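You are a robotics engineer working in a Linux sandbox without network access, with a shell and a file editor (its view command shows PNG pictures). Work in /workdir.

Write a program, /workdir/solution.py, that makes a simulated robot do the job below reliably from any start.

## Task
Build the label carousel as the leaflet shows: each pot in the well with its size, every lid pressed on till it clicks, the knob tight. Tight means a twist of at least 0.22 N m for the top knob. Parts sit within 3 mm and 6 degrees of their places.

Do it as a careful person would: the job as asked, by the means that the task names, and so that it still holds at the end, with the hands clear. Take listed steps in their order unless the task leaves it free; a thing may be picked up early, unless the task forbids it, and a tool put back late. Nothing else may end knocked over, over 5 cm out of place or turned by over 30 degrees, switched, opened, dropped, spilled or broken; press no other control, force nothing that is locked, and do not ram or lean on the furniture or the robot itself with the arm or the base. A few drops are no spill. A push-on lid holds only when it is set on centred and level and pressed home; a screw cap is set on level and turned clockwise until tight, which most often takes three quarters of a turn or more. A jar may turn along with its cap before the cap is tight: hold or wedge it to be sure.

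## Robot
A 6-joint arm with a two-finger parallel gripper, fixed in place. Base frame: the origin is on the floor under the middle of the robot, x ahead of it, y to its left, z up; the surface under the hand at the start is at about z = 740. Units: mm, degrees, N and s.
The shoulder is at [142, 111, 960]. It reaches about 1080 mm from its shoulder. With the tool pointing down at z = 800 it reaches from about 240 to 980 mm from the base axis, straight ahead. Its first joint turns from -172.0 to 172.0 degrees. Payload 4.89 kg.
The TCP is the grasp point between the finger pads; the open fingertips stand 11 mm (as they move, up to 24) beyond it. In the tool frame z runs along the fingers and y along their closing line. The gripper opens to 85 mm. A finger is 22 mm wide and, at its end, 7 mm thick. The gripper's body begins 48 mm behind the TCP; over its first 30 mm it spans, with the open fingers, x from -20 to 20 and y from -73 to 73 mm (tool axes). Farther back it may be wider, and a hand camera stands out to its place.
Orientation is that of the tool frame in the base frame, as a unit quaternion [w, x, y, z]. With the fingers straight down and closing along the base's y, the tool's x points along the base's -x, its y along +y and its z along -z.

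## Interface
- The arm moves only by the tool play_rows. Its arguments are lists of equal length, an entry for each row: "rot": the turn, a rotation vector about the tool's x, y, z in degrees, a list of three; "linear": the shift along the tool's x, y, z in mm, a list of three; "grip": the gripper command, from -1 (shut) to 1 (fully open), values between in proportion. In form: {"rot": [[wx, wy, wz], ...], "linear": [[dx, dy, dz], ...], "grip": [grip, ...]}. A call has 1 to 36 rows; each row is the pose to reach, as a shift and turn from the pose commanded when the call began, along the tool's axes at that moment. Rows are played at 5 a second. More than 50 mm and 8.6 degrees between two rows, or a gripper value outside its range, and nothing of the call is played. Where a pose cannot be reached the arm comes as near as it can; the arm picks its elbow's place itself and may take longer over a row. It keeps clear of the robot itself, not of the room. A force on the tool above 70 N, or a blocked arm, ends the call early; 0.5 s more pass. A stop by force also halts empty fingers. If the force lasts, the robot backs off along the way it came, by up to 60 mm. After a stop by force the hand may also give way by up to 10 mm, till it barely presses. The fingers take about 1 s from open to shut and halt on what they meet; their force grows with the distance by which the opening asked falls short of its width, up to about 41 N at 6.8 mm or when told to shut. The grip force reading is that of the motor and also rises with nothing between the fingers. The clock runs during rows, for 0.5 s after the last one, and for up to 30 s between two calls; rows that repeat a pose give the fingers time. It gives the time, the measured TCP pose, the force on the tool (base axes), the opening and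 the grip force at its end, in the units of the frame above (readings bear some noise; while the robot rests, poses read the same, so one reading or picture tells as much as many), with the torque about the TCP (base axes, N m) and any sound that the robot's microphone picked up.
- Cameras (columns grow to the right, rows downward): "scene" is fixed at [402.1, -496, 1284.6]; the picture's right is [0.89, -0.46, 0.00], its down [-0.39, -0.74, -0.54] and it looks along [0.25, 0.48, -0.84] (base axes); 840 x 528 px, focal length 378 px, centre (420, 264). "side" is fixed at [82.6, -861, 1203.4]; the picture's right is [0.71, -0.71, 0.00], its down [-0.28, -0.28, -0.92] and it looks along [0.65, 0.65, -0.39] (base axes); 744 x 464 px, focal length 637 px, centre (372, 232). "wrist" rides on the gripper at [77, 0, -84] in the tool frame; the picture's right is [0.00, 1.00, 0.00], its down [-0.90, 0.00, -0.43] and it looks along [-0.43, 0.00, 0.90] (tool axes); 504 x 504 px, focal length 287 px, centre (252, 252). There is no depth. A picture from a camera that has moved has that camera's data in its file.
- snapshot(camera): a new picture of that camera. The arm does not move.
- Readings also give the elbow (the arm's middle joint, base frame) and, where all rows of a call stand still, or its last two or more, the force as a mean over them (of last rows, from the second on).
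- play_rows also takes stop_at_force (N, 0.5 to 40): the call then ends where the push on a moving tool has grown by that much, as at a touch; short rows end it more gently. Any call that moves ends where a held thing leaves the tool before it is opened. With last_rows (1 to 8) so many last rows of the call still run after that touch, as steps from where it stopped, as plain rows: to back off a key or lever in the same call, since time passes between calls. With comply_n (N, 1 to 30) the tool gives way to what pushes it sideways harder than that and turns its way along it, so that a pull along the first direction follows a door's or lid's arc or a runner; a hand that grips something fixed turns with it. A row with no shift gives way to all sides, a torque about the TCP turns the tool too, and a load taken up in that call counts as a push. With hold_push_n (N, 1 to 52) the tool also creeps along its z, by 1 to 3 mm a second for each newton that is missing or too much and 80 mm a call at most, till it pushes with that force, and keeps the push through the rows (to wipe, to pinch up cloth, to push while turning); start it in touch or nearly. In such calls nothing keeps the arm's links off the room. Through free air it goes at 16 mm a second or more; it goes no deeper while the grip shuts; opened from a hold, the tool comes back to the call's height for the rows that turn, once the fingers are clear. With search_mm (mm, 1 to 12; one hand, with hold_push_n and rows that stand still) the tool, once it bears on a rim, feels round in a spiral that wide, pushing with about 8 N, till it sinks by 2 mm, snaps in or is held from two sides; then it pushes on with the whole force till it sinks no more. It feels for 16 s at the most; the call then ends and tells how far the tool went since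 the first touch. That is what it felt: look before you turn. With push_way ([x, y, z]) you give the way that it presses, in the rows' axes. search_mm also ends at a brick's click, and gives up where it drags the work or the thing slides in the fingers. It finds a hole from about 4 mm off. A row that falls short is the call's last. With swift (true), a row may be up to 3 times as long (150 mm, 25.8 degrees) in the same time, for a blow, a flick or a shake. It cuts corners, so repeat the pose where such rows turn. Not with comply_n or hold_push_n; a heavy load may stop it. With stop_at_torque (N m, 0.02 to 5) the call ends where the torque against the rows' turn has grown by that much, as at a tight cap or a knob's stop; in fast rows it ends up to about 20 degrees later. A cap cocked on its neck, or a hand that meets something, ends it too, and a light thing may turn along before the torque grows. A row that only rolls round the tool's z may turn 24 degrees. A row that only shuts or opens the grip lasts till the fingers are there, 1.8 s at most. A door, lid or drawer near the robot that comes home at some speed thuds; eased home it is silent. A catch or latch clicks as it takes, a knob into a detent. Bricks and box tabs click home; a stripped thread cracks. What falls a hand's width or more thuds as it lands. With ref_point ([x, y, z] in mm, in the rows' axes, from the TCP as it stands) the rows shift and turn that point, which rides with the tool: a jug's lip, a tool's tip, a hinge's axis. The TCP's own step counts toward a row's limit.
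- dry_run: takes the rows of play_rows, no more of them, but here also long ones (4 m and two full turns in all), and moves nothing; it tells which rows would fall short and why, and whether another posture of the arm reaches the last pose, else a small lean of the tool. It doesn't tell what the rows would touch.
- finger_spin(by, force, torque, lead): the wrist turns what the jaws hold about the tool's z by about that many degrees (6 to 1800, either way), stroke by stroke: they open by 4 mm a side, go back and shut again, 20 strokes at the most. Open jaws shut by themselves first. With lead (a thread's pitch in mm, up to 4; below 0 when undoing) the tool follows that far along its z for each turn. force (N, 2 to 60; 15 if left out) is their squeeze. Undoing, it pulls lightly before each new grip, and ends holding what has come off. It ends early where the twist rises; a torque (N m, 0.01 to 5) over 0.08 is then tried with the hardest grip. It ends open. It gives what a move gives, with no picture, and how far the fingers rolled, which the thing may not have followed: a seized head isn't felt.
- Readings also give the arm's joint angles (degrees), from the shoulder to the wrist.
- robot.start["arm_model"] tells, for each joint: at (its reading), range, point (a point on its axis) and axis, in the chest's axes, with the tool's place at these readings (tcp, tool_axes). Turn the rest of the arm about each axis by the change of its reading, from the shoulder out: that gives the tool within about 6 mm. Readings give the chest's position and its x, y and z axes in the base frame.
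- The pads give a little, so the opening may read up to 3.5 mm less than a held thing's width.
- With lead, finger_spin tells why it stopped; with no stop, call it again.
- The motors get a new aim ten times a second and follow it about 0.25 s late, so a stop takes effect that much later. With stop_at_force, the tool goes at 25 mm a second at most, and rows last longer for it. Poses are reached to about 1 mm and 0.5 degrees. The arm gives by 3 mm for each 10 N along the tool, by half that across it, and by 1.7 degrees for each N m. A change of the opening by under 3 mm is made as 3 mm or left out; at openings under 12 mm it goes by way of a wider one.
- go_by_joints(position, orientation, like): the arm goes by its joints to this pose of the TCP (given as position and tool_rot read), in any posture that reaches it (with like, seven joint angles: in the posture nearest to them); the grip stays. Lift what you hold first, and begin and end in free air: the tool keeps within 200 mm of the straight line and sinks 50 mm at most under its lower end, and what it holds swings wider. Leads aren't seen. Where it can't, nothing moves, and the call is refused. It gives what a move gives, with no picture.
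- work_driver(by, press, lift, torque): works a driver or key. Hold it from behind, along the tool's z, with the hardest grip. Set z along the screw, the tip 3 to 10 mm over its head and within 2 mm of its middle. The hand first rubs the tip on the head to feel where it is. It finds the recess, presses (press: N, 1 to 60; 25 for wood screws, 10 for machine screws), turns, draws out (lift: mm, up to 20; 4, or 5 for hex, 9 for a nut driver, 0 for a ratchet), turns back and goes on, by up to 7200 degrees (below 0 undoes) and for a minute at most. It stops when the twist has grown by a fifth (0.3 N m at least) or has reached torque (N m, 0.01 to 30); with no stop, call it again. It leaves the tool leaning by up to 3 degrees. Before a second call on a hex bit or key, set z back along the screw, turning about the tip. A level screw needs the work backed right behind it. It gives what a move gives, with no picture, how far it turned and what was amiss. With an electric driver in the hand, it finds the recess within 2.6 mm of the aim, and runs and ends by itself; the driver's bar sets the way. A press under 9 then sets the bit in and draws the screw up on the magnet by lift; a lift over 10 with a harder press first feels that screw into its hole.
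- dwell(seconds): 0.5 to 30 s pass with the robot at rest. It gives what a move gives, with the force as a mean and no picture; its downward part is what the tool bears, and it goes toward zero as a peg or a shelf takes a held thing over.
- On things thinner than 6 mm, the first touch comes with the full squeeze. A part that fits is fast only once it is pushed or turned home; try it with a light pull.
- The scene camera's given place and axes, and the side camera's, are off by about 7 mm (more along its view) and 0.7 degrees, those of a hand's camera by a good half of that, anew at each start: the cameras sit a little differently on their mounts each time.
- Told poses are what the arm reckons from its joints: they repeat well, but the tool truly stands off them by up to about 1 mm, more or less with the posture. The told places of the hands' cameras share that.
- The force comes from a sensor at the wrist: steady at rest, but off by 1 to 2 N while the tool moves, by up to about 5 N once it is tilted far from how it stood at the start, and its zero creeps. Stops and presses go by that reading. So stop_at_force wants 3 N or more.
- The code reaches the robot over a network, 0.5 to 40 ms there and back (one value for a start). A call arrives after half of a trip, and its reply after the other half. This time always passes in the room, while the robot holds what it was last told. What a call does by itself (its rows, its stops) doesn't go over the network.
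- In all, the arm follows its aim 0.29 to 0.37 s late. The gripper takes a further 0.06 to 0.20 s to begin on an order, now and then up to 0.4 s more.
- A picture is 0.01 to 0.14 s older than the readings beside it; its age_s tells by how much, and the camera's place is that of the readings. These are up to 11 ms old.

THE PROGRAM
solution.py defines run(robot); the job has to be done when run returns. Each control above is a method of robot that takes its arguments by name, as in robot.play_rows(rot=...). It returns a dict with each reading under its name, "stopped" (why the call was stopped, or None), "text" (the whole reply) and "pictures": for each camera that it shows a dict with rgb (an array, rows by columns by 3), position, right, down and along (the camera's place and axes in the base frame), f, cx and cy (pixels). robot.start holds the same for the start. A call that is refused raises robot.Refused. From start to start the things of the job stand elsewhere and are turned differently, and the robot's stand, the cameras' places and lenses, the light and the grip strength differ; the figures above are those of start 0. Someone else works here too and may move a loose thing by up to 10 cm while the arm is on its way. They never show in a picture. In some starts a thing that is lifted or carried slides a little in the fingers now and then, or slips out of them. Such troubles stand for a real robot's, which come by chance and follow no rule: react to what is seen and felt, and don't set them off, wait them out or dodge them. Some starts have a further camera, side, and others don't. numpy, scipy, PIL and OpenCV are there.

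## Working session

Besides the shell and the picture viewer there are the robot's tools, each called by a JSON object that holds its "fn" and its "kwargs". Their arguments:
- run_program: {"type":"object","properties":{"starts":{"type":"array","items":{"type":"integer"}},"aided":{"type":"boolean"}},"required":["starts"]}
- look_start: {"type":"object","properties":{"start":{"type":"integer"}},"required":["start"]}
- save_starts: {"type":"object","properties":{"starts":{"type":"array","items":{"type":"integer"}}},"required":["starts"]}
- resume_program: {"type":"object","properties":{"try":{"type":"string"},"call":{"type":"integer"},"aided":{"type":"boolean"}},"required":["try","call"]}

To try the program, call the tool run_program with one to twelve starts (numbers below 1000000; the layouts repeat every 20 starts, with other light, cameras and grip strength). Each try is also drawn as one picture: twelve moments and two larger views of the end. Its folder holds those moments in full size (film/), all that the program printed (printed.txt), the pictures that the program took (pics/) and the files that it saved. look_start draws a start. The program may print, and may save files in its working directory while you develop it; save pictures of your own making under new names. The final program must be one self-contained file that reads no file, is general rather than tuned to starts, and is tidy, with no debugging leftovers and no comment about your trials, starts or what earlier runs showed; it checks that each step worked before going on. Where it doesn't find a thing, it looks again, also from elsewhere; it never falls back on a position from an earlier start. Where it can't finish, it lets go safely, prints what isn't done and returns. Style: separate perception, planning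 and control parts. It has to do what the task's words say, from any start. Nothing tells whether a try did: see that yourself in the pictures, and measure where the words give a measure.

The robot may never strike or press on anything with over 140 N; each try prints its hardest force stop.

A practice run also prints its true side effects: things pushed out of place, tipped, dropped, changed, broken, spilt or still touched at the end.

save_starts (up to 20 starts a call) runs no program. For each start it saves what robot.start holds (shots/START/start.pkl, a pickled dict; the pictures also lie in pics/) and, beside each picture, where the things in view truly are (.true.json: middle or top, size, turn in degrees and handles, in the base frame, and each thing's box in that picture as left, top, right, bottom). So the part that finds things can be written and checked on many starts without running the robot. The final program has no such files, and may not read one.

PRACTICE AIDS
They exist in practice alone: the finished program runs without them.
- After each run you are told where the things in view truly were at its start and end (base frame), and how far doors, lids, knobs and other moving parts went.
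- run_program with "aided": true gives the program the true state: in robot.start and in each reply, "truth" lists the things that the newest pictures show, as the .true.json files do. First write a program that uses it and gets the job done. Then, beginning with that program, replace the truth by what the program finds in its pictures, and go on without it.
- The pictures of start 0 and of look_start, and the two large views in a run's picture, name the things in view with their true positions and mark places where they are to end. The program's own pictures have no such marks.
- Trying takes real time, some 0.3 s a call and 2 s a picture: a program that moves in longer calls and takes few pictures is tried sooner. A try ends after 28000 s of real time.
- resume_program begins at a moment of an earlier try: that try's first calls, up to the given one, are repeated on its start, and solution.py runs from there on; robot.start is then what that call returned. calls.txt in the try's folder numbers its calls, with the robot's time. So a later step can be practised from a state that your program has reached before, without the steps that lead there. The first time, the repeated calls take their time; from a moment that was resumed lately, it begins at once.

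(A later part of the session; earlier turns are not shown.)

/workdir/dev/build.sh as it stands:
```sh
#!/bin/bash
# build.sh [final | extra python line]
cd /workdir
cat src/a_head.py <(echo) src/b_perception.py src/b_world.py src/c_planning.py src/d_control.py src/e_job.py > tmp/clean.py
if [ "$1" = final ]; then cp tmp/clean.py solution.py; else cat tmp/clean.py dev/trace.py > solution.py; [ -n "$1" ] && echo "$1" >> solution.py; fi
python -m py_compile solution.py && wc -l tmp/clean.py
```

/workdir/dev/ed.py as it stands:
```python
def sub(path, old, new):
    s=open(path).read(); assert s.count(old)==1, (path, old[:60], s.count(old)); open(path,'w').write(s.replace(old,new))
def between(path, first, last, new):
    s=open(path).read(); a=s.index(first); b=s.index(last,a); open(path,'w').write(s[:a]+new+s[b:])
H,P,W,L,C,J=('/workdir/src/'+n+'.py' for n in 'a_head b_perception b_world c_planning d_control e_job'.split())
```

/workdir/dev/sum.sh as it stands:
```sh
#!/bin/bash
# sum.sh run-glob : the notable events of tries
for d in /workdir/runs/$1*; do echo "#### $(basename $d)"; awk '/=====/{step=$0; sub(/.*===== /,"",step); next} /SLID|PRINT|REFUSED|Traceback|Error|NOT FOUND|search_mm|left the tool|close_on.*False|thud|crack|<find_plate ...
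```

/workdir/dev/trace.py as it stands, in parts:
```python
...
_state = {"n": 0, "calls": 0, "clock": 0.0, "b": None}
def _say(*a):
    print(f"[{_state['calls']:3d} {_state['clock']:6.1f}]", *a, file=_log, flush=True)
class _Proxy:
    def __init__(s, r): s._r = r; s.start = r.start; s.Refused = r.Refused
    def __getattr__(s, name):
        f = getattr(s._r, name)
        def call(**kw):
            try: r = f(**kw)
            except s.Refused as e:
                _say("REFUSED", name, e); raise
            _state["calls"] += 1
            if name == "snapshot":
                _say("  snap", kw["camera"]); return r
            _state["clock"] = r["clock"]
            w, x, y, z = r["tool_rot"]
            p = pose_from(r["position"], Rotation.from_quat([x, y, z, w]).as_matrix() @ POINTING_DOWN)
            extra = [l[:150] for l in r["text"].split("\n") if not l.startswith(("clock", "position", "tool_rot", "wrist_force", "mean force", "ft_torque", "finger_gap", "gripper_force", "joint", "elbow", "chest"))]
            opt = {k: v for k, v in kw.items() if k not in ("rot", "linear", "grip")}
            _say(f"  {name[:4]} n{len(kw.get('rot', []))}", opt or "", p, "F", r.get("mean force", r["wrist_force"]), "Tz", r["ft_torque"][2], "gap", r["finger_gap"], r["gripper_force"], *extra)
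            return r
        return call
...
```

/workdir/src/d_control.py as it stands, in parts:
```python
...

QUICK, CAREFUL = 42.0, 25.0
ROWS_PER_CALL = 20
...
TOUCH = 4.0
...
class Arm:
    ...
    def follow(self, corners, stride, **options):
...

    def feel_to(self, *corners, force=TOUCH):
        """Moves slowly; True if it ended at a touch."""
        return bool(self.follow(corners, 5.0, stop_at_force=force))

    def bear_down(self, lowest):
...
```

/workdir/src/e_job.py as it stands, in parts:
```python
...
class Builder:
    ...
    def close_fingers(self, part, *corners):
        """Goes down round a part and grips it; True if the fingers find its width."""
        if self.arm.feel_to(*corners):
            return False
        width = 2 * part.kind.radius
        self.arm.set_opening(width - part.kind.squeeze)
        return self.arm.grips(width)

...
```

{"fn": "run_program", "kwargs": {"starts": [33,34,35,36,37,38,39,40,41,42,43,44]}}

```text
start 33: the program ran to its end; ended at 819 s after 437 calls; force stops 0; side effects: none; picture: runs/017_start33/film.png
truly, at the start (base frame, mm): carousel foot middle [604.0, -375.0, 804.0], turned -93.0 degrees; upper tier middle [811.0, -383.0, 762.0], turned -90.0 degrees; label pot middle [655.0, -135.0, 762.0], turned -109.0 degrees; label pot middle [575.0, -217.0, 762.0], turned -75.0 degrees; label pot middle [735.0, -53.0, 762.0], turned -90.0 degrees; label pot middle [575.0, -53.0, 762.0], turned -108.0 degrees; label pot middle [735.0, -135.0, 762.0], turned -94.0 degrees; label pot middle [575.0, -135.0, 762.0], turned -75.0 degrees; label pot middle [655.0, -217.0, 762.0], turned -106.0 degrees; label pot middle [655.0, -53.0, 762.0], turned -67.0 degrees; collar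 middle [575.0, -543.0, 748.0], turned -90.0 degrees; pot lid middle [575.0, -625.0, 749.0], turned 180.0 degrees; pot lid middle [575.0, -707.0, 749.0], turned 180.0 degrees; pot lid middle [655.0, -543.0, 749.0], turned 180.0 degrees; pot lid middle [655.0, -625.0, 749.0], turned 180.0 degrees; pot lid middle [655.0, -707.0, 749.0], turned 180.0 degrees
truly, at the end (base frame, mm): carousel foot middle [604.0, -376.0, 804.0], turned -93.0 degrees; upper tier middle [604.0, -376.0, 828.0], turned -94.0 degrees; label pot middle [566.0, -335.0, 772.0], turned -108.0 degrees; label pot middle [561.0, -413.0, 772.0], turned -76.0 degrees; label pot middle [641.0, -418.0, 772.0], turned -90.0 degrees; label pot middle [646.0, -338.0, 772.0], turned -106.0 degrees; label pot middle [567.0, -335.0, 828.0], turned -95.0 degrees; label pot middle [562.0, -414.0, 828.0], turned -75.0 degrees; label pot middle [641.0, -418.0, 828.0], turned -105.0 degrees; label pot middle [646.0, -339.0, 828.0], turned -67.0 degrees; collar middle [604.0, -376.0, 854.0], turned -94.0 degrees; pot lid middle [561.0, -413.0, 788.0], turned -180.0 degrees; pot lid middle [641.0, -418.0, 844.0], turned 173.0 degrees; pot lid middle [641.0, -418.0, 788.0], turned -150.0 degrees; pot lid middle [646.0, -338.0, 788.0], turned -179.0 degrees; pot lid middle [646.0, -339.0, 844.0], turned 179.0 degrees
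The carousel is built.
clock 819.2 calls 437 cpu 21

start 34: the program ran to its end; ended at 715 s after 399 calls; force stops 0; side effects: none; picture: runs/017_start34/film.png
truly, at the start (base frame, mm): carousel foot middle [558.0, -279.0, 804.0], turned -89.0 degrees; upper tier middle [789.0, -285.0, 762.0], turned -84.0 degrees; label pot middle [605.0, -35.0, 762.0], turned -109.0 degrees; label pot middle [525.0, -117.0, 762.0], turned -75.0 degrees; label pot middle [685.0, 47.0, 762.0], turned -90.0 degrees; label pot middle [525.0, 47.0, 762.0], turned -108.0 degrees; label pot middle [685.0, -35.0, 762.0], turned -94.0 degrees; label pot middle [525.0, -35.0, 762.0], turned -75.0 degrees; label pot middle [605.0, -117.0, 762.0], turned -106.0 degrees; label pot middle [605.0, 47.0, 762.0], turned -67.0 degrees; collar middle [525.0, -443.0, 748.0], turned -90.0 degrees; pot lid middle [525.0, -525.0, 749.0], turned 180.0 degrees; pot lid middle [525.0, -607.0, 749.0], turned 180.0 degrees; pot lid middle [605.0, -443.0, 749.0], turned 180.0 degrees; pot lid middle [605.0, -525.0, 749.0], turned 180.0 degrees; pot lid middle [605.0, -607.0, 749.0], turned 180.0 degrees
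truly, at the end (base frame, mm): carousel foot middle [558.0, -280.0, 804.0], turned -89.0 degrees; upper tier middle [558.0, -280.0, 828.0], turned -89.0 degrees; label pot middle [519.0, -241.0, 772.0], turned -109.0 degrees; label pot middle [520.0, -319.0, 772.0], turned -76.0 degrees; label pot middle [598.0, -319.0, 772.0], turned -90.0 degrees; label pot middle [598.0, -240.0, 772.0], turned -108.0 degrees; label pot middle [519.0, -241.0, 828.0], turned -95.0 degrees; label pot middle [520.0, -319.0, 828.0], turned -76.0 degrees; label pot middle [599.0, -319.0, 828.0], turned -103.0 degrees; label pot middle [597.0, -240.0, 828.0], turned -67.0 degrees; collar middle [558.0, -280.0, 854.0], turned -92.0 degrees; pot lid middle [598.0, -319.0, 788.0], turned 180.0 degrees; pot lid middle [519.0, -241.0, 788.0], turned 150.0 degrees; pot lid middle [520.0, -319.0, 788.0], turned -150.0 degrees; pot lid middle [598.0, -240.0, 788.0], turned 180.0 degrees; pot lid middle [520.0, -319.0, 844.0], turned -179.0 degrees
The carousel is built.
clock 715.1 calls 399 cpu 20

start 35: the program ran to its end; ended at 725 s after 400 calls; force stops 0; side effects: none; picture: runs/017_start35/film.png
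truly, at the start (base frame, mm): carousel foot middle [660.0, -141.0, 804.0], turned -91.0 degrees; upper tier middle [855.0, -130.0, 762.0], turned -90.0 degrees; label pot middle [671.0, 130.0, 762.0], turned -123.0 degrees; label pot middle [573.0, 71.0, 762.0], turned -90.0 degrees; label pot middle [769.0, 190.0, 762.0], turned -104.0 degrees; label pot middle [614.0, 230.0, 762.0], turned -123.0 degrees; label pot middle [748.0, 110.0, 762.0], turned -109.0 degrees; label pot middle [593.0, 150.0, 762.0], turned -90.0 degrees; label pot middle [650.0, 51.0, 762.0], turned -120.0 degrees; label pot middle [691.0, 210.0, 762.0], turned -82.0 degrees; collar middle [625.0, -293.0, 748.0], turned -90.0 degrees; pot lid middle [625.0, -375.0, 749.0], turned 180.0 degrees; pot lid middle [625.0, -457.0, 749.0], turned 180.0 degrees; pot lid middle [705.0, -293.0, 749.0], turned 180.0 degrees; pot lid middle [705.0, -375.0, 749.0], turned 180.0 degrees; pot lid middle [705.0, -457.0, 749.0], turned 180.0 degrees
truly, at the end (base frame, mm): carousel foot middle [660.0, -141.0, 804.0], turned -91.0 degrees; upper tier middle [660.0, -141.0, 828.0], turned -91.0 degrees; label pot middle [622.0, -101.0, 772.0], turned -123.0 degrees; label pot middle [621.0, -180.0, 772.0], turned -90.0 degrees; label pot middle [699.0, -182.0, 772.0], turned -104.0 degrees; label pot middle [701.0, -103.0, 772.0], turned -123.0 degrees; label pot middle [621.0, -101.0, 828.0], turned -108.0 degrees; label pot middle [620.0, -179.0, 828.0], turned -90.0 degrees; label pot middle [699.0, -182.0, 828.0], turned -121.0 degrees; label pot middle [701.0, -102.0, 828.0], turned -84.0 degrees; collar middle [660.0, -141.0, 854.0], turned -91.0 degrees; pot lid middle [699.0, -182.0, 788.0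], turned -180.0 degrees; pot lid middle [701.0, -103.0, 788.0], turned -142.0 degrees; pot lid middle [621.0, -180.0, 788.0], turned -150.0 degrees; pot lid middle [622.0, -101.0, 788.0], turned -180.0 degrees; pot lid middle [620.0, -179.0, 844.0], turned 179.0 degrees
The carousel is built.
clock 724.8 calls 400 cpu 23

start 36: the program ran to its end; ended at 802 s after 426 calls; force stops 0; side effects: none; picture: runs/017_start36/film.png
truly, at the start (base frame, mm): carousel foot middle [605.0, -330.0, 804.0], turned -90.0 degrees; upper tier middle [835.0, -331.0, 762.0], turned -88.0 degrees; label pot middle [645.0, -86.0, 762.0], turned -112.0 degrees; label pot middle [560.0, -162.0, 762.0], turned -79.0 degrees; label pot middle [729.0, -9.0, 762.0], turned -93.0 degrees; label pot middle [570.0, 1.0, 762.0], turned -112.0 degrees; label pot middle [724.0, -90.0, 762.0], turned -98.0 degrees; label pot middle [565.0, -81.0, 762.0], turned -79.0 degrees; label pot middle [640.0, -167.0, 762.0], turned -109.0 degrees; label pot middle [650.0, -4.0, 762.0], turned -71.0 degrees; collar middle [575.0, -493.0, 748.0], turned -90.0 degrees; pot lid middle [575.0, -575.0, 749.0], turned 180.0 degrees; pot lid middle [575.0, -657.0, 749.0], turned 180.0 degrees; pot lid middle [655.0, -493.0, 749.0], turned 180.0 degrees; pot lid middle [655.0, -575.0, 749.0], turned 180.0 degrees; pot lid middle [655.0, -657.0, 749.0], turned 180.0 degrees
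truly, at the end (base frame, mm): carousel foot middle [520.0, -315.0, 804.0], turned -91.0 degrees; upper tier middle [520.0, -316.0, 828.0], turned -91.0 degrees; label pot middle [482.0, -275.0, 772.0], turned -114.0 degrees; label pot middle [480.0, -354.0, 772.0], turned -79.0 degrees; label pot middle [559.0, -356.0, 772.0], turned -94.0 degrees; label pot middle [561.0, -277.0, 772.0], turned -105.0 degrees; label pot middle [480.0, -276.0, 828.0], turned -101.0 degrees; label pot middle [479.0, -354.0, 828.0], turned -79.0 degrees; label pot middle [559.0, -356.0, 828.0], turned -110.0 degrees; label pot middle [561.0, -277.0, 828.0], turned -77.0 degrees; collar middle [521.0, -316.0, 854.0], turned -87.0 degrees; pot lid middle [559.0, -356.0, 789.0], turned 180.0 degrees; pot lid middle [482.0, -275.0, 788.0], turned -150.0 degrees; pot lid middle [480.0, -354.0, 788.0], turned -150.0 degrees; pot lid middle [561.0, -277.0, 788.0], turned 180.0 degrees; pot lid middle [479.0, -354.0, 844.0], turned 180.0 degrees
finding the foot: the pictures of the foot do not agree
The carousel is built.
clock 802.0 calls 426 cpu 21

start 37: the program ran to its end; ended at 733 s after 399 calls; force stops 0; side effects: none; picture: runs/017_start37/film.png
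truly, at the start (base frame, mm): carousel foot middle [330.0, 487.0, 804.0], turned 3.0 degrees; upper tier middle [329.0, 719.0, 762.0], turned -1.0 degrees; label pot middle [87.0, 529.0, 762.0], turned -18.0 degrees; label pot middle [170.0, 450.0, 762.0], turned 15.0 degrees; label pot middle [4.0, 608.0, 762.0], turned 1.0 degrees; label pot middle [6.0, 448.0, 762.0], turned -17.0 degrees; label pot middle [86.0, 609.0, 762.0], turned -3.0 degrees; label pot middle [88.0, 449.0, 762.0], turned 16.0 degrees; label pot middle [169.0, 530.0, 762.0], turned -15.0 degrees; label pot middle [5.0, 528.0, 762.0], turned 23.0 degrees; collar middle [493.0, 475.0, 748.0], turned 0.0 degrees; pot lid middle [575.0, 475.0, 749.0], turned -90.0 degrees; pot lid middle [657.0, 475.0, 749.0], turned -90.0 degrees; pot lid middle [493.0, 555.0, 749.0], turned -90.0 degrees; pot lid middle [575.0, 555.0, 749.0], turned -90.0 degrees; pot lid middle [657.0, 555.0, 749.0], turned -90.0 degrees
truly, at the end (base frame, mm): carousel foot middle [330.0, 487.0, 804.0], turned 3.0 degrees; upper tier middle [330.0, 487.0, 828.0], turned 3.0 degrees; label pot middle [294.0, 446.0, 772.0], turned -17.0 degrees; label pot middle [373.0, 451.0, 772.0], turned 14.0 degrees; label pot middle [368.0, 529.0, 772.0], turned 1.0 degrees; label pot middle [289.0, 524.0, 772.0], turned -17.0 degrees; label pot middle [294.0, 446.0, 828.0], turned -4.0 degrees; label pot middle [371.0, 450.0, 828.0], turned 15.0 degrees; label pot middle [368.0, 529.0, 828.0], turned -8.0 degrees; label pot middle [288.0, 524.0, 828.0], turned 23.0 degrees; collar middle [330.0, 487.0, 854.0], turned 0.0 degrees; pot lid middle [368.0, 529.0, 788.0], turned -90.0 degrees; pot lid middle [294.0, 446.0, 788.0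], turned -119.0 degrees; pot lid middle [373.0, 451.0, 788.0], turned -112.0 degrees; pot lid middle [289.0, 524.0, 788.0], turned -96.0 degrees; pot lid middle [371.0, 450.0, 844.0], turned -89.0 degrees
The carousel is built.
clock 732.8 calls 399 cpu 20

start 38: the program ran to its end; ended at 759 s after 405 calls; force stops 0; side effects: none; picture: runs/017_start38/film.png
truly, at the start (base frame, mm): carousel foot middle [608.0, -192.0, 804.0], turned -88.0 degrees; upper tier middle [827.0, -183.0, 762.0], turned -87.0 degrees; label pot middle [655.0, 65.0, 762.0], turned -109.0 degrees; label pot middle [575.0, -17.0, 762.0], turned -75.0 degrees; label pot middle [735.0, 147.0, 762.0], turned -90.0 degrees; label pot middle [575.0, 147.0, 762.0], turned -108.0 degrees; label pot middle [735.0, 65.0, 762.0], turned -94.0 degrees; label pot middle [575.0, 65.0, 762.0], turned -75.0 degrees; label pot middle [655.0, -17.0, 762.0], turned -106.0 degrees; label pot middle [655.0, 147.0, 762.0], turned -67.0 degrees; collar middle [575.0, -343.0, 748.0], turned -90.0 degrees; pot lid middle [575.0, -425.0, 749.0], turned 180.0 degrees; pot lid middle [575.0, -507.0, 749.0], turned 180.0 degrees; pot lid middle [655.0, -343.0, 749.0], turned 180.0 degrees; pot lid middle [655.0, -425.0, 749.0], turned 180.0 degrees; pot lid middle [655.0, -507.0, 749.0], turned 180.0 degrees
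truly, at the end (base frame, mm): carousel foot middle [608.0, -192.0, 804.0], turned -89.0 degrees; upper tier middle [608.0, -192.0, 828.0], turned -89.0 degrees; label pot middle [568.0, -154.0, 772.0], turned -109.0 degrees; label pot middle [569.0, -233.0, 772.0], turned -76.0 degrees; label pot middle [649.0, -231.0, 772.0], turned -91.0 degrees; label pot middle [646.0, -153.0, 772.0], turned -109.0 degrees; label pot middle [568.0, -154.0, 828.0], turned -94.0 degrees; label pot middle [570.0, -233.0, 828.0], turned -75.0 degrees; label pot middle [649.0, -231.0, 828.0], turned -105.0 degrees; label pot middle [646.0, -152.0, 828.0], turned -68.0 degrees; collar middle [607.0, -192.0, 854.0], turned -82.0 degrees; pot lid middle [649.0, -231.0, 788.0], turned 168.0 degrees; pot lid middle [646.0, -153.0, 788.0], turned 143.0 degrees; pot lid middle [569.0, -233.0, 788.0], turned 172.0 degrees; pot lid middle [568.0, -154.0, 788.0], turned 180.0 degrees; pot lid middle [570.0, -233.0, 844.0], turned -180.0 degrees
The carousel is built.
clock 758.9 calls 405 cpu 21

start 39: the program ran to its end; ended at 765 s after 414 calls; force stops 0; side effects: none; picture: runs/017_start39/film.png
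truly, at the start (base frame, mm): carousel foot middle [380.0, 505.0, 804.0], turned 0.0 degrees; upper tier middle [369.0, 703.0, 762.0], turned 0.0 degrees; label pot middle [135.0, 555.0, 762.0], turned -19.0 degrees; label pot middle [217.0, 475.0, 762.0], turned 15.0 degrees; label pot middle [53.0, 635.0, 762.0], turned 0.0 degrees; label pot middle [53.0, 475.0, 762.0], turned -18.0 degrees; label pot middle [135.0, 635.0, 762.0], turned -4.0 degrees; label pot middle [135.0, 475.0, 762.0], turned 15.0 degrees; label pot middle [217.0, 555.0, 762.0], turned -16.0 degrees; label pot middle [53.0, 555.0, 762.0], turned 23.0 degrees; collar middle [537.0, 496.0, 748.0], turned -3.0 degrees; pot lid middle [619.0, 491.0, 749.0], turned -93.0 degrees; pot lid middle [701.0, 487.0, 749.0], turned -93.0 degrees; pot lid middle [542.0, 576.0, 749.0], turned -93.0 degrees; pot lid middle [624.0, 571.0, 749.0], turned -93.0 degrees; pot lid middle [706.0, 566.0, 749.0], turned -93.0 degrees
truly, at the end (base frame, mm): carousel foot middle [380.0, 505.0, 804.0], turned 0.0 degrees; upper tier middle [380.0, 506.0, 828.0], turned -1.0 degrees; label pot middle [341.0, 466.0, 772.0], turned -32.0 degrees; label pot middle [421.0, 466.0, 772.0], turned 14.0 degrees; label pot middle [421.0, 545.0, 772.0], turned 0.0 degrees; label pot middle [341.0, 545.0, 772.0], turned -18.0 degrees; label pot middle [340.0, 468.0, 828.0], turned -4.0 degrees; label pot middle [420.0, 467.0, 828.0], turned 14.0 degrees; label pot middle [421.0, 545.0, 828.0], turned -16.0 degrees; label pot middle [342.0, 547.0, 828.0], turned 21.0 degrees; collar middle [381.0, 505.0, 854.0], turned -1.0 degrees; pot lid middle [421.0, 545.0, 788.0], turned -94.0 degrees; pot lid middle [341.0, 466.0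, 788.0], turned -124.0 degrees; pot lid middle [421.0, 466.0, 788.0], turned -124.0 degrees; pot lid middle [341.0, 545.0, 788.0], turned -94.0 degrees; pot lid middle [420.0, 467.0, 844.0], turned -91.0 degrees
The carousel is built.
clock 765.2 calls 414 cpu 22

start 40: the program ran to its end; ended at 779 s after 417 calls; force stops 0; side effects: none; picture: runs/017_start40/film.png
truly, at the start (base frame, mm): carousel foot middle [641.0, -222.0, 804.0], turned -94.0 degrees; upper tier middle [855.0, -230.0, 762.0], turned -90.0 degrees; label pot middle [705.0, 15.0, 762.0], turned -109.0 degrees; label pot middle [625.0, -67.0, 762.0], turned -75.0 degrees; label pot middle [785.0, 97.0, 762.0], turned -90.0 degrees; label pot middle [625.0, 97.0, 762.0], turned -108.0 degrees; label pot middle [785.0, 15.0, 762.0], turned -94.0 degrees; label pot middle [625.0, 15.0, 762.0], turned -75.0 degrees; label pot middle [705.0, -67.0, 762.0], turned -106.0 degrees; label pot middle [705.0, 97.0, 762.0], turned -67.0 degrees; collar middle [627.0, -387.0, 748.0], turned -95.0 degrees; pot lid middle [620.0, -469.0, 749.0], turned 175.0 degrees; pot lid middle [614.0, -550.0, 749.0], turned 175.0 degrees; pot lid middle [706.0, -393.0, 749.0], turned 175.0 degrees; pot lid middle [700.0, -475.0, 749.0], turned 175.0 degrees; pot lid middle [693.0, -557.0, 749.0], turned 175.0 degrees
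truly, at the end (base frame, mm): carousel foot middle [641.0, -222.0, 804.0], turned -94.0 degrees; upper tier middle [641.0, -222.0, 828.0], turned -94.0 degrees; label pot middle [605.0, -181.0, 772.0], turned -108.0 degrees; label pot middle [599.0, -260.0, 772.0], turned -75.0 degrees; label pot middle [678.0, -265.0, 772.0], turned -90.0 degrees; label pot middle [682.0, -186.0, 772.0], turned -108.0 degrees; label pot middle [603.0, -179.0, 828.0], turned -94.0 degrees; label pot middle [600.0, -259.0, 828.0], turned -75.0 degrees; label pot middle [678.0, -264.0, 828.0], turned -105.0 degrees; label pot middle [684.0, -186.0, 828.0], turned -68.0 degrees; collar middle [641.0, -222.0, 854.0], turned -94.0 degrees; pot lid middle [678.0, -265.0, 788.0], turned 175.0 degrees; pot lid middle [682.0, -186.0, 788.0], turned -146.0 degrees; pot lid middle [599.0, -260.0, 788.0], turned -169.0 degrees; pot lid middle [605.0, -181.0, 788.0], turned 175.0 degrees; pot lid middle [600.0, -259.0, 844.0], turned 176.0 degrees
The carousel is built.
clock 779.1 calls 417 cpu 20

start 41: the program ran to its end; ended at 746 s after 404 calls; force stops 0; side effects: none; picture: runs/017_start41/film.png
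truly, at the start (base frame, mm): carousel foot middle [545.0, -331.0, 804.0], turned -95.0 degrees; upper tier middle [762.0, -334.0, 762.0], turned -86.0 degrees; label pot middle [605.0, -85.0, 762.0], turned -109.0 degrees; label pot middle [525.0, -167.0, 762.0], turned -75.0 degrees; label pot middle [685.0, -3.0, 762.0], turned -90.0 degrees; label pot middle [525.0, -3.0, 762.0], turned -108.0 degrees; label pot middle [685.0, -85.0, 762.0], turned -94.0 degrees; label pot middle [525.0, -85.0, 762.0], turned -75.0 degrees; label pot middle [605.0, -167.0, 762.0], turned -106.0 degrees; label pot middle [605.0, -3.0, 762.0], turned -67.0 degrees; collar middle [525.0, -493.0, 748.0], turned -90.0 degrees; pot lid middle [525.0, -575.0, 749.0], turned 180.0 degrees; pot lid middle [525.0, -657.0, 749.0], turned 180.0 degrees; pot lid middle [605.0, -493.0, 749.0], turned 180.0 degrees; pot lid middle [605.0, -575.0, 749.0], turned 180.0 degrees; pot lid middle [605.0, -657.0, 749.0], turned 180.0 degrees
truly, at the end (base frame, mm): carousel foot middle [545.0, -331.0, 804.0], turned -95.0 degrees; upper tier middle [545.0, -331.0, 828.0], turned -95.0 degrees; label pot middle [510.0, -288.0, 772.0], turned -109.0 degrees; label pot middle [503.0, -367.0, 772.0], turned -76.0 degrees; label pot middle [581.0, -374.0, 772.0], turned -74.0 degrees; label pot middle [588.0, -296.0, 772.0], turned -108.0 degrees; label pot middle [510.0, -289.0, 828.0], turned -89.0 degrees; label pot middle [502.0, -366.0, 828.0], turned -76.0 degrees; label pot middle [581.0, -375.0, 828.0], turned -106.0 degrees; label pot middle [589.0, -296.0, 828.0], turned -67.0 degrees; collar middle [545.0, -331.0, 854.0], turned -89.0 degrees; pot lid middle [503.0, -367.0, 788.0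], turned 180.0 degrees; pot lid middle [581.0, -375.0, 844.0], turned 165.0 degrees; pot lid middle [581.0, -374.0, 788.0], turned -150.0 degrees; pot lid middle [588.0, -296.0, 788.0], turned -180.0 degrees; pot lid middle [589.0, -296.0, 844.0], turned 180.0 degrees
The carousel is built.
clock 746.2 calls 404 cpu 21

start 42: the program ran to its end; ended at 778 s after 434 calls; force stops 0; side effects: none; picture: runs/017_start42/film.png
truly, at the start (base frame, mm): carousel foot middle [591.0, -388.0, 804.0], turned -92.0 degrees; upper tier middle [805.0, -376.0, 762.0], turned -83.0 degrees; label pot middle [655.0, -135.0, 762.0], turned -109.0 degrees; label pot middle [575.0, -217.0, 762.0], turned -75.0 degrees; label pot middle [735.0, -53.0, 762.0], turned -90.0 degrees; label pot middle [575.0, -53.0, 762.0], turned -108.0 degrees; label pot middle [735.0, -135.0, 762.0], turned -94.0 degrees; label pot middle [575.0, -135.0, 762.0], turned -75.0 degrees; label pot middle [655.0, -217.0, 762.0], turned -106.0 degrees; label pot middle [655.0, -53.0, 762.0], turned -67.0 degrees; collar middle [575.0, -543.0, 748.0], turned -90.0 degrees; pot lid middle [575.0, -625.0, 749.0], turned 180.0 degrees; pot lid middle [575.0, -707.0, 749.0], turned 180.0 degrees; pot lid middle [655.0, -543.0, 749.0], turned 180.0 degrees; pot lid middle [655.0, -625.0, 749.0], turned 180.0 degrees; pot lid middle [655.0, -707.0, 749.0], turned 180.0 degrees
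truly, at the end (base frame, mm): carousel foot middle [591.0, -389.0, 804.0], turned -92.0 degrees; upper tier middle [591.0, -389.0, 828.0], turned -92.0 degrees; label pot middle [553.0, -349.0, 772.0], turned -108.0 degrees; label pot middle [550.0, -428.0, 772.0], turned -76.0 degrees; label pot middle [629.0, -430.0, 772.0], turned -90.0 degrees; label pot middle [632.0, -351.0, 772.0], turned -108.0 degrees; label pot middle [553.0, -349.0, 828.0], turned -90.0 degrees; label pot middle [551.0, -427.0, 828.0], turned -76.0 degrees; label pot middle [630.0, -431.0, 828.0], turned -105.0 degrees; label pot middle [632.0, -350.0, 828.0], turned -67.0 degrees; collar middle [591.0, -389.0, 854.0], turned -92.0 degrees; pot lid middle [550.0, -428.0, 788.0], turned 180.0 degrees; pot lid middle [630.0, -431.0, 844.0], turned 172.0 degrees; pot lid middle [629.0, -430.0, 788.0], turned -150.0 degrees; pot lid middle [632.0, -351.0, 788.0], turned -180.0 degrees; pot lid middle [632.0, -350.0, 844.0], turned 178.0 degrees
The carousel is built.
clock 778.1 calls 434 cpu 21

start 43: the program ran to its end; ended at 777 s after 424 calls; force stops 0; side effects: none; picture: runs/017_start43/film.png
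truly, at the start (base frame, mm): carousel foot middle [613.0, -287.0, 804.0], turned -92.0 degrees; upper tier middle [820.0, -284.0, 762.0], turned -93.0 degrees; label pot middle [630.0, -30.0, 762.0], turned -114.0 degrees; label pot middle [543.0, -105.0, 762.0], turned -80.0 degrees; label pot middle [717.0, 44.0, 762.0], turned -95.0 degrees; label pot middle [557.0, 58.0, 762.0], turned -113.0 degrees; label pot middle [710.0, -37.0, 762.0], turned -99.0 degrees; label pot middle [550.0, -24.0, 762.0], turned -80.0 degrees; label pot middle [623.0, -112.0, 762.0], turned -111.0 degrees; label pot middle [637.0, 51.0, 762.0], turned -72.0 degrees; collar middle [591.0, -442.0, 748.0], turned -90.0 degrees; pot lid middle [592.0, -524.0, 749.0], turned -180.0 degrees; pot lid middle [592.0, -606.0, 749.0], turned -180.0 degrees; pot lid middle [671.0, -442.0, 749.0], turned -180.0 degrees; pot lid middle [672.0, -524.0, 749.0], turned -180.0 degrees; pot lid middle [672.0, -606.0, 749.0], turned -180.0 degrees
truly, at the end (base frame, mm): carousel foot middle [614.0, -287.0, 804.0], turned -92.0 degrees; upper tier middle [613.0, -287.0, 828.0], turned -92.0 degrees; label pot middle [575.0, -247.0, 772.0], turned -113.0 degrees; label pot middle [573.0, -326.0, 772.0], turned -80.0 degrees; label pot middle [651.0, -328.0, 772.0], turned -94.0 degrees; label pot middle [654.0, -249.0, 772.0], turned -113.0 degrees; label pot middle [576.0, -247.0, 828.0], turned -99.0 degrees; label pot middle [573.0, -325.0, 828.0], turned -80.0 degrees; label pot middle [652.0, -328.0, 828.0], turned -110.0 degrees; label pot middle [655.0, -249.0, 828.0], turned -73.0 degrees; collar middle [614.0, -287.0, 854.0], turned -93.0 degrees; pot lid middle [651.0, -328.0,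 788.0], turned -178.0 degrees; pot lid middle [575.0, -247.0, 788.0], turned -157.0 degrees; pot lid middle [573.0, -326.0, 788.0], turned -149.0 degrees; pot lid middle [654.0, -249.0, 788.0], turned -180.0 degrees; pot lid middle [573.0, -325.0, 844.0], turned 180.0 degrees
The carousel is built.
clock 777.0 calls 424 cpu 24

start 44: the program ran to its end; ended at 734 s after 409 calls; force stops 0; side effects: none; picture: runs/017_start44/film.png
truly, at the start (base frame, mm): carousel foot middle [644.0, -281.0, 804.0], turned -88.0 degrees; upper tier middle [860.0, -281.0, 762.0], turned -94.0 degrees; label pot middle [705.0, -35.0, 762.0], turned -109.0 degrees; label pot middle [625.0, -117.0, 762.0], turned -75.0 degrees; label pot middle [785.0, 47.0, 762.0], turned -90.0 degrees; label pot middle [625.0, 47.0, 762.0], turned -108.0 degrees; label pot middle [785.0, -35.0, 762.0], turned -94.0 degrees; label pot middle [625.0, -35.0, 762.0], turned -75.0 degrees; label pot middle [705.0, -117.0, 762.0], turned -106.0 degrees; label pot middle [705.0, 47.0, 762.0], turned -67.0 degrees; collar middle [625.0, -443.0, 748.0], turned -90.0 degrees; pot lid middle [625.0, -525.0, 749.0], turned 180.0 degrees; pot lid middle [625.0, -607.0, 749.0], turned 180.0 degrees; pot lid middle [705.0, -443.0, 749.0], turned 180.0 degrees; pot lid middle [705.0, -525.0, 749.0], turned 180.0 degrees; pot lid middle [705.0, -607.0, 749.0], turned 180.0 degrees
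truly, at the end (base frame, mm): carousel foot middle [644.0, -281.0, 804.0], turned -88.0 degrees; upper tier middle [643.0, -281.0, 828.0], turned -88.0 degrees; label pot middle [603.0, -244.0, 772.0], turned -131.0 degrees; label pot middle [606.0, -322.0, 772.0], turned -76.0 degrees; label pot middle [684.0, -320.0, 772.0], turned -91.0 degrees; label pot middle [681.0, -241.0, 772.0], turned -107.0 degrees; label pot middle [603.0, -244.0, 828.0], turned -94.0 degrees; label pot middle [606.0, -322.0, 828.0], turned -75.0 degrees; label pot middle [685.0, -320.0, 828.0], turned -106.0 degrees; label pot middle [682.0, -239.0, 828.0], turned -67.0 degrees; collar middle [643.0, -281.0, 854.0], turned -89.0 degrees; pot lid middle [684.0, -320.0, 788.0], turned 180.0 degrees; pot lid middle [681.0, -241.0, 788.0], turned 151.0 degrees; pot lid middle [606.0, -322.0, 788.0], turned 150.0 degrees; pot lid middle [603.0, -244.0, 788.0], turned 180.0 degrees; pot lid middle [606.0, -322.0, 844.0], turned -180.0 degrees
The carousel is built.
clock 734.4 calls 409 cpu 20
```

```bash
cd /workdir; dev/sum.sh 017 150 | grep -v -E "finding the parts.*find_plate|The carousel is built|^clock|purple pot.*SLID"; grep -H "heard" runs/017*/log.txt | grep -v "hold_push" | sed 's/the force on the tool changed.*got/TOUCH/; s/runs.017_//; s/.log.txt//' | cut -c1-190;  grep -H "hold_push_n': [45][0-9]" runs/017*/log.txt | cut -c1-190
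```

```text
#### 017_start33
upper tier: [196  289.7] check_hold SLID hold [ -0.   -0.5 -43.9  -1.1   0.2   0.7] (0.0s)
1.0 0.9 1.0 0.8 -0.2 1.5 1.4 1.3 1.4 
#### 017_start34
green pot: [ 52   81.6] check_hold SLID hold [ -0.9  -1.  -36.5   0.   -0.2  -0.5] (0.0s)
1.3 1.5 1.3 1.4 0.0 1.8 1.9 0.7 1.8 
#### 017_start35
green pot: [ 52   84.0] check_hold SLID hold [ -0.1   0.5 -35.8   0.   -0.   -0.9] (0.0s)
0.9 1.0 0.8 1.0 -0.3 1.4 1.4 1.6 1.7 
#### 017_start36
finding the foot: [ 16   26.3] PRINT finding the foot: the pictures of the foot do not agree
orange pot: [313  638.4] check_hold SLID hold [ -0.3   0.1 -41.6   0.   -0.3   0.1] (0.0s)
1.8 0.5 1.6 1.5 0.6 2.3 2.1 2.0 1.9 
#### 017_start37
1.6 1.8 1.4 0.8 0.5 2.2 2.0 2.1 2.0 
#### 017_start38
blue pot: [ 36   62.5] check_hold SLID hold [ -0.9  -0.2 -35.4  -0.    0.   -0.8] (0.0s)
green pot: [ 54   87.3] check_hold SLID hold [ -0.9  -0.4 -35.4   0.   -0.4  -0.8] (0.0s)
teal pot: [288  592.4] check_hold SLID hold [  0.3  -0.1 -38.   -0.    0.1   1.4] (0.0s)
1.2 1.4 1.3 1.4 0.1 1.8 1.8 1.8 1.8 
#### 017_start39
0.8 0.6 0.6 0.7 -0.4 1.1 1.0 1.0 1.1 
#### 017_start40
green pot: [ 52   85.4] check_hold SLID hold [ -0.6   0.2 -35.7  -0.    0.   -0.7] (0.0s)
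0.4 0.5 0.5 0.3 -0.7 1.0 0.8 0.8 1.0 
#### 017_start41
upper tier: [194  277.6] check_hold SLID hold [  0.4  -0.1 -42.5   6.6  -0.1   0.4] (0.0s)
pink pot: [251  527.8] check_hold SLID hold [ -0.7  -0.2 -40.   -0.   -0.3  -0. ] (0.0s)
0.4 0.4 0.2 0.4 -0.8 1.0 0.9 1.0 0.8 
#### 017_start42
0.9 0.8 0.8 0.6 -0.5 1.2 1.3 1.4 1.3 
#### 017_start43
1.0 0.9 0.9 0.9 -0.4 1.4 1.3 1.3 1.5 
#### 017_start44
1.1 1.0 1.1 1.1 -0.2 1.5 1.4 1.6 1.6 
start34:[363  665.4]   play n10 {'stop_at_force': 4.0} [ 596.2 -240.5  862.    45.9    0.2   -0.1] F [0.0, 0.1, -0.1] Tz 0.01 gap 51.2 18.0 heard: snap stopped in row 8: TOUCH
start36:[117  180.9]   play n1  [ 559.2 -356.3  807.7   -1.1    0.1   -0. ] F [-0.5, 0.29, 0.22] Tz 0.0 gap 63.7 0.0 heard: snap
start36:[136  208.8]   play n10 {'stop_at_force': 4.0} [ 479.4 -354.9  805.7   -1.    -0.1    0. ] F [-0.5, 0.7, -0.3] Tz 0.02 gap 52.8 28.8 heard: snap stopped in row 8: TOUCH
start37:[176  255.0]   play n6 {'stop_at_force': 4.0} [294.1 445.7 817.6  93.6  -0.1   0.2] F [0.0, -0.5, 0.5] Tz 0.0 gap 0.0 23.4 heard: snap stopped in row 5: TOUCH
start38:[327  645.0]   play n1  [ 649.4 -231.8  862.9  -43.4    0.    -0.3] F [0.33, -0.08, 0.96] Tz 0.04 gap 63.2 0.0 heard: snap
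```

```bash
cd /workdir; for d in runs/01[457]*; do awk -v d=$(basename $d) '/=====/{step=$0; sub(/.*===== /,"",step); next} step!~/finding/ && (/\] search /||/update unsure: [a-z]/){print d, step ":", substr($0,1,130)}' $d/log.txt; done | head -60; echo; for d in runs/01[457]*; do echo -n "$(basename $d) views: "; awk '/===== finding the parts/{f=1} /===== blue pot/{f=0} f&&/snap wrist/{n++} END{printf "%s ", n}' $d/log.txt; grep -m1 "find_lid_tray \[" $d/log.txt | cut -c14-80 | tr '\n' ' '; grep "calibrate mount" $d/log.txt | tail -n 1 | cut -c24-70;  done
```

```text
015_start26 blue pot: [ 28   48.5] search blue pot [708.2 -67.7 743.2   0.    0.    0. ] levels 1 (0.3s)
015_start29 lid of the blue pot: [ 90  141.9] search lid [ 624.2 -537.7  744.1    0.     0.     0. ] levels 1 (0.2s)
015_start29 lid of the pink pot: [304  627.8] update unsure: lid (0.2s)
015_start29 lid of the pink pot: [304  627.8] search lid [ 632.  -413.   839.3    0.    -0.1   -0.5] levels 9 (1.9s)
015_start30 red pot: [ 59   94.9] search red pot [131.7 487.1 744.    0.    0.    0. ] levels 1 (0.2s)
017_start35 blue pot: [ 28   47.4] update unsure: purple pot (0.4s)
017_start35 yellow pot: [ 80  120.1] update unsure: purple pot (0.3s)
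017_start35 lid of the blue pot: [ 96  141.6] update unsure: purple pot (0.3s)
017_start35 lid of the green pot: [118  170.4] update unsure: purple pot (0.3s)
017_start35 lid of the red pot: [140  199.8] update unsure: purple pot (0.3s)
017_start35 lid of the yellow pot: [163  231.8] update unsure: purple pot (0.3s)
017_start35 upper tier: [186  262.5] update unsure: purple pot (0.3s)
017_start35 collar: [203  286.1] update unsure: purple pot (0.3s)
017_start39 yellow pot: [ 82  125.7] search yellow pot [ 77.9 506.8 744.5   0.    0.    0. ] levels 1 (0.2s)
017_start39 yellow pot: [ 82  125.7] update unsure: purple pot (0.5s)
017_start39 lid of the blue pot: [ 98  149.8] update unsure: purple pot (0.2s)
017_start39 lid of the green pot: [120  180.2] update unsure: purple pot (0.3s)
017_start39 lid of the red pot: [142  211.2] update unsure: purple pot (0.3s)
017_start39 lid of the yellow pot: [164  242.3] update unsure: purple pot (0.3s)
017_start39 upper tier: [187  275.1] update unsure: purple pot (0.3s)
017_start39 collar: [205  301.3] update unsure: purple pot (0.2s)
017_start41 blue pot: [ 32   53.0] search blue pot [662.8 -24.4 743.1   0.    0.    0. ] levels 1 (0.2s)
017_start42 orange pot: [290  577.0] search orange pot [742.3 -57.7 744.4   0.    0.    0. ] levels 1 (0.3s)
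017_start44 yellow pot: [ 78  115.2] search yellow pot [686.1 -10.9 744.7   0.    0.    0. ] levels 1 (0.2s)

014_start21 views: 5 find_lid_tray [ 606.3 -574.1  739.8    0.1    0.     0. ] (0.0s) mount [0.39, -2.17, 3.83, 0.27, 0.01, -0.14] ga
014_start23 views: 5 find_lid_tray [ 673.5 -523.6  740.9    0.5    0.     0. ] (0.0s) mount [2.19, 5.35, 5.18, -0.25, 0.15, -0.17] ga
014_start24 views: 3 find_lid_tray [ 705.8 -525.   739.6   -0.2    0.     0. ] (0.0s) mount [0.96, 0.53, 3.13, 0.09, 0.21, -0.07] gai
015_start25 views: 5 find_lid_tray [628.6 533.4 739.8  92.8   0.    0. ] (0.0s) mount [-1.53, 0.81, -0.45, 0.53, 0.11, -0.07] g
015_start26 views: 3 find_lid_tray [ 657.  -625.2  740.3    0.2    0.     0. ] (0.0s) mount [1.23, 0.68, -0.4, 0.11, 0.22, -0.26] gai
015_start27 views: 3 find_lid_tray [575.2 556.9 739.7  90.    0.    0. ] (0.0s) mount [5.39, -2.88, -4.53, 0.34, 0.36, 0.27] ga
015_start28 views: 5 find_lid_tray [673.  602.3 739.5  86.1   0.    0. ] (0.0s) mount [0.4, 0.15, -0.88, 0.24, 0.35, 0.07] gain
015_start29 views: 3 find_lid_tray [ 655.  -625.8  739.8   -0.1    0.     0. ] (0.0s) mount [3.81, -0.55, 4.9, -0.37, 0.67, -0.26] ga
015_start30 views: 3 find_lid_tray [673.6 556.6 739.6  90.    0.    0. ] (0.0s) mount [0.29, -0.17, -3.98, 0.05, -0.01, 0.13] g
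015_start31 views: 5 find_lid_tray [ 657.8 -424.6  740.4   -0.     0.     0. ] (0.0s) mount [-0.47, 2.43, 1.9, 0.62, 0.1, 0.27] gains
015_start32 views: 3 find_lid_tray [ 607.4 -623.7  739.7    0.1    0.     0. ] (0.0s) mount [-1.06, -0.0, 2.54, -0.18, -0.16, -0.02] 
017_start33 views: 5 find_lid_tray [ 655.6 -625.9  740.1    0.1    0.     0. ] (0.0s) mount [0.8, 0.03, -4.87, 0.51, -0.45, -0.36] ga
017_start34 views: 5 find_lid_tray [ 606.4 -525.9  740.1   -0.1    0.     0. ] (0.0s) mount [-0.75, 0.78, 2.04, -0.24, -0.13, -0.02] 
017_start35 views: 5 find_lid_tray [ 706.2 -373.5  739.4    0.     0.     0. ] (0.0s) mount [-1.27, -1.33, -1.78, 0.47, -0.24, 0.39] 
017_start36 views: 3 find_lid_tray [ 652.1 -574.   739.8    0.2    0.     0. ] (0.0s) mount [1.57, -1.57, -5.09, -0.16, 0.19, -0.09] 
017_start37 views: 5 find_lid_tray [576.  555.8 739.7  90.    0.    0. ] (0.0s) mount [-4.0, -0.07, -5.71, 0.11, -0.01, -0.52] 
017_start38 views: 5 find_lid_tray [ 656.  -424.5  739.5    0.1    0.     0. ] (0.0s) mount [0.33, -2.16, -0.75, 0.25, -0.1, -0.06] g
017_start39 views: 5 find_lid_tray [624.2 573.  740.   86.3   0.    0. ] (0.0s) mount [-1.84, 5.63, -1.53, 0.35, -0.17, 0.19] g
017_start40 views: 5 find_lid_tray [ 701.7 -474.4  741.1   -4.4    0.     0. ] (0.0s) mount [-1.61, -0.37, 3.37, 0.16, -0.18, -0.19] 
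017_start41 views: 5 find_lid_tray [ 606.3 -573.7  740.3    0.1    0.     0. ] (0.0s) mount [2.17, 3.25, 1.93, -0.12, -0.14, -0.08] g
017_start42 views: 3 find_lid_tray [ 656.3 -624.2  740.2   -0.     0.     0. ] (0.0s) mount [0.19, -2.9, -3.05, 0.03, -0.03, 0.48] ga
017_start43 views: 11 find_lid_tray [ 672.9 -523.3  740.1    0.7    0.     0. ] (0.0s) mount [-4.22, -0.81, -2.94, -0.25, -0.33, 0.11]
017_start44 views: 3 find_lid_tray [ 706.3 -524.8  740.2    0.     0.     0. ] (0.0s) mount [4.52, 1.9, 2.75, -0.12, -0.01, 0.27] gai
```

```bash
cd /workdir; grep -E "update unsure" runs/017_start43/log.txt | head -12 | cut -c1-170; python - <<'EOF'
exec(open('/workdir/dev/ed.py').read())
sub(C,'''    def feel_to(self, *corners, force=TOUCH):
        """Moves slowly; True if it ended at a touch."""
        return bool(self.follow(corners, 5.0, stop_at_force=force))
''','''    def feel_to(self, *corners, stride=GENTLE):
        """Moves slowly; True if it ended at a touch."""
        return bool(self.follow(corners, stride, stop_at_force=TOUCH))
''')
sub(C,'QUICK, CAREFUL = 42.0, 25.0','QUICK, CAREFUL, SLOW, GENTLE = 42.0, 25.0, 5.0, 2.2  # mm from row to row')
sub(J,'if self.arm.feel_to(*corners):','if self.arm.feel_to(*corners, stride=SLOW):')
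sub('dev/trace.py','''        def call(**kw):
            try: r = f(**kw)
''','''        def call(**kw):
            b = _state["b"]; chance = globals().get("DROP", {}).get(b.held.kind.name, 0) if b and b.held else 0
            if name == "play_rows" and len(kw) == 3 and len(kw["rot"]) >= 6 and b.held not in _dropped and _rng.random() < chance:
                _dropped.add(b.held); k = _rng.integers(1, len(kw["rot"]) - 2); g = kw["grip"][0]
                r = f(rot=kw["rot"][:k + 2], linear=kw["linear"][:k + 2], grip=[g] * k + [min(g + 0.4, 1)] * 2)
                r = f(rot=[[0, 0, 0]], linear=[[0, 0, 0]], grip=[g]); r["stopped"] = "test drop"; _state["calls"] += 2
                _say("PRINT DROPPED", b.held, r["position"]); return r
            try: r = f(**kw)
''')
sub('dev/trace.py','class _Proxy:','_rng, _dropped = np.random.default_rng(), set()\nclass _Proxy:')
EOF
dev/build.sh 'DROP=dict(pot=.3,lid=.3,collar=.5,knob=.5,tier=.3)'
```

```text
[ 18   27.4] update unsure: tier,red pot,yellow pot,green pot,blue pot,teal pot,orange pot,purple pot,pink pot,knob (4.0s)
[ 20   34.1] update unsure: red pot,yellow pot,green pot,blue pot,teal pot,orange pot,purple pot (2.5s)
[ 22   39.3] update unsure: green pot,teal pot,purple pot (2.0s)
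[ 24   43.0] update unsure: green pot,teal pot,purple pot (0.9s)
[ 26   46.0] update unsure: green pot,teal pot (0.8s)
[ 28   49.6] update unsure: teal pot (0.5s)
[ 30   52.8] update unsure: teal pot (0.3s)
[ 32   55.2] update unsure: teal pot (0.3s)
[ 34   57.6] update unsure: teal pot (0.3s)
[ 36   60.8] update unsure: teal pot (0.3s)
[ 39   67.0] update unsure:  (0.3s)
[ 41   69.2] update unsure:  (0.1s)
1367 tmp/clean.py
```

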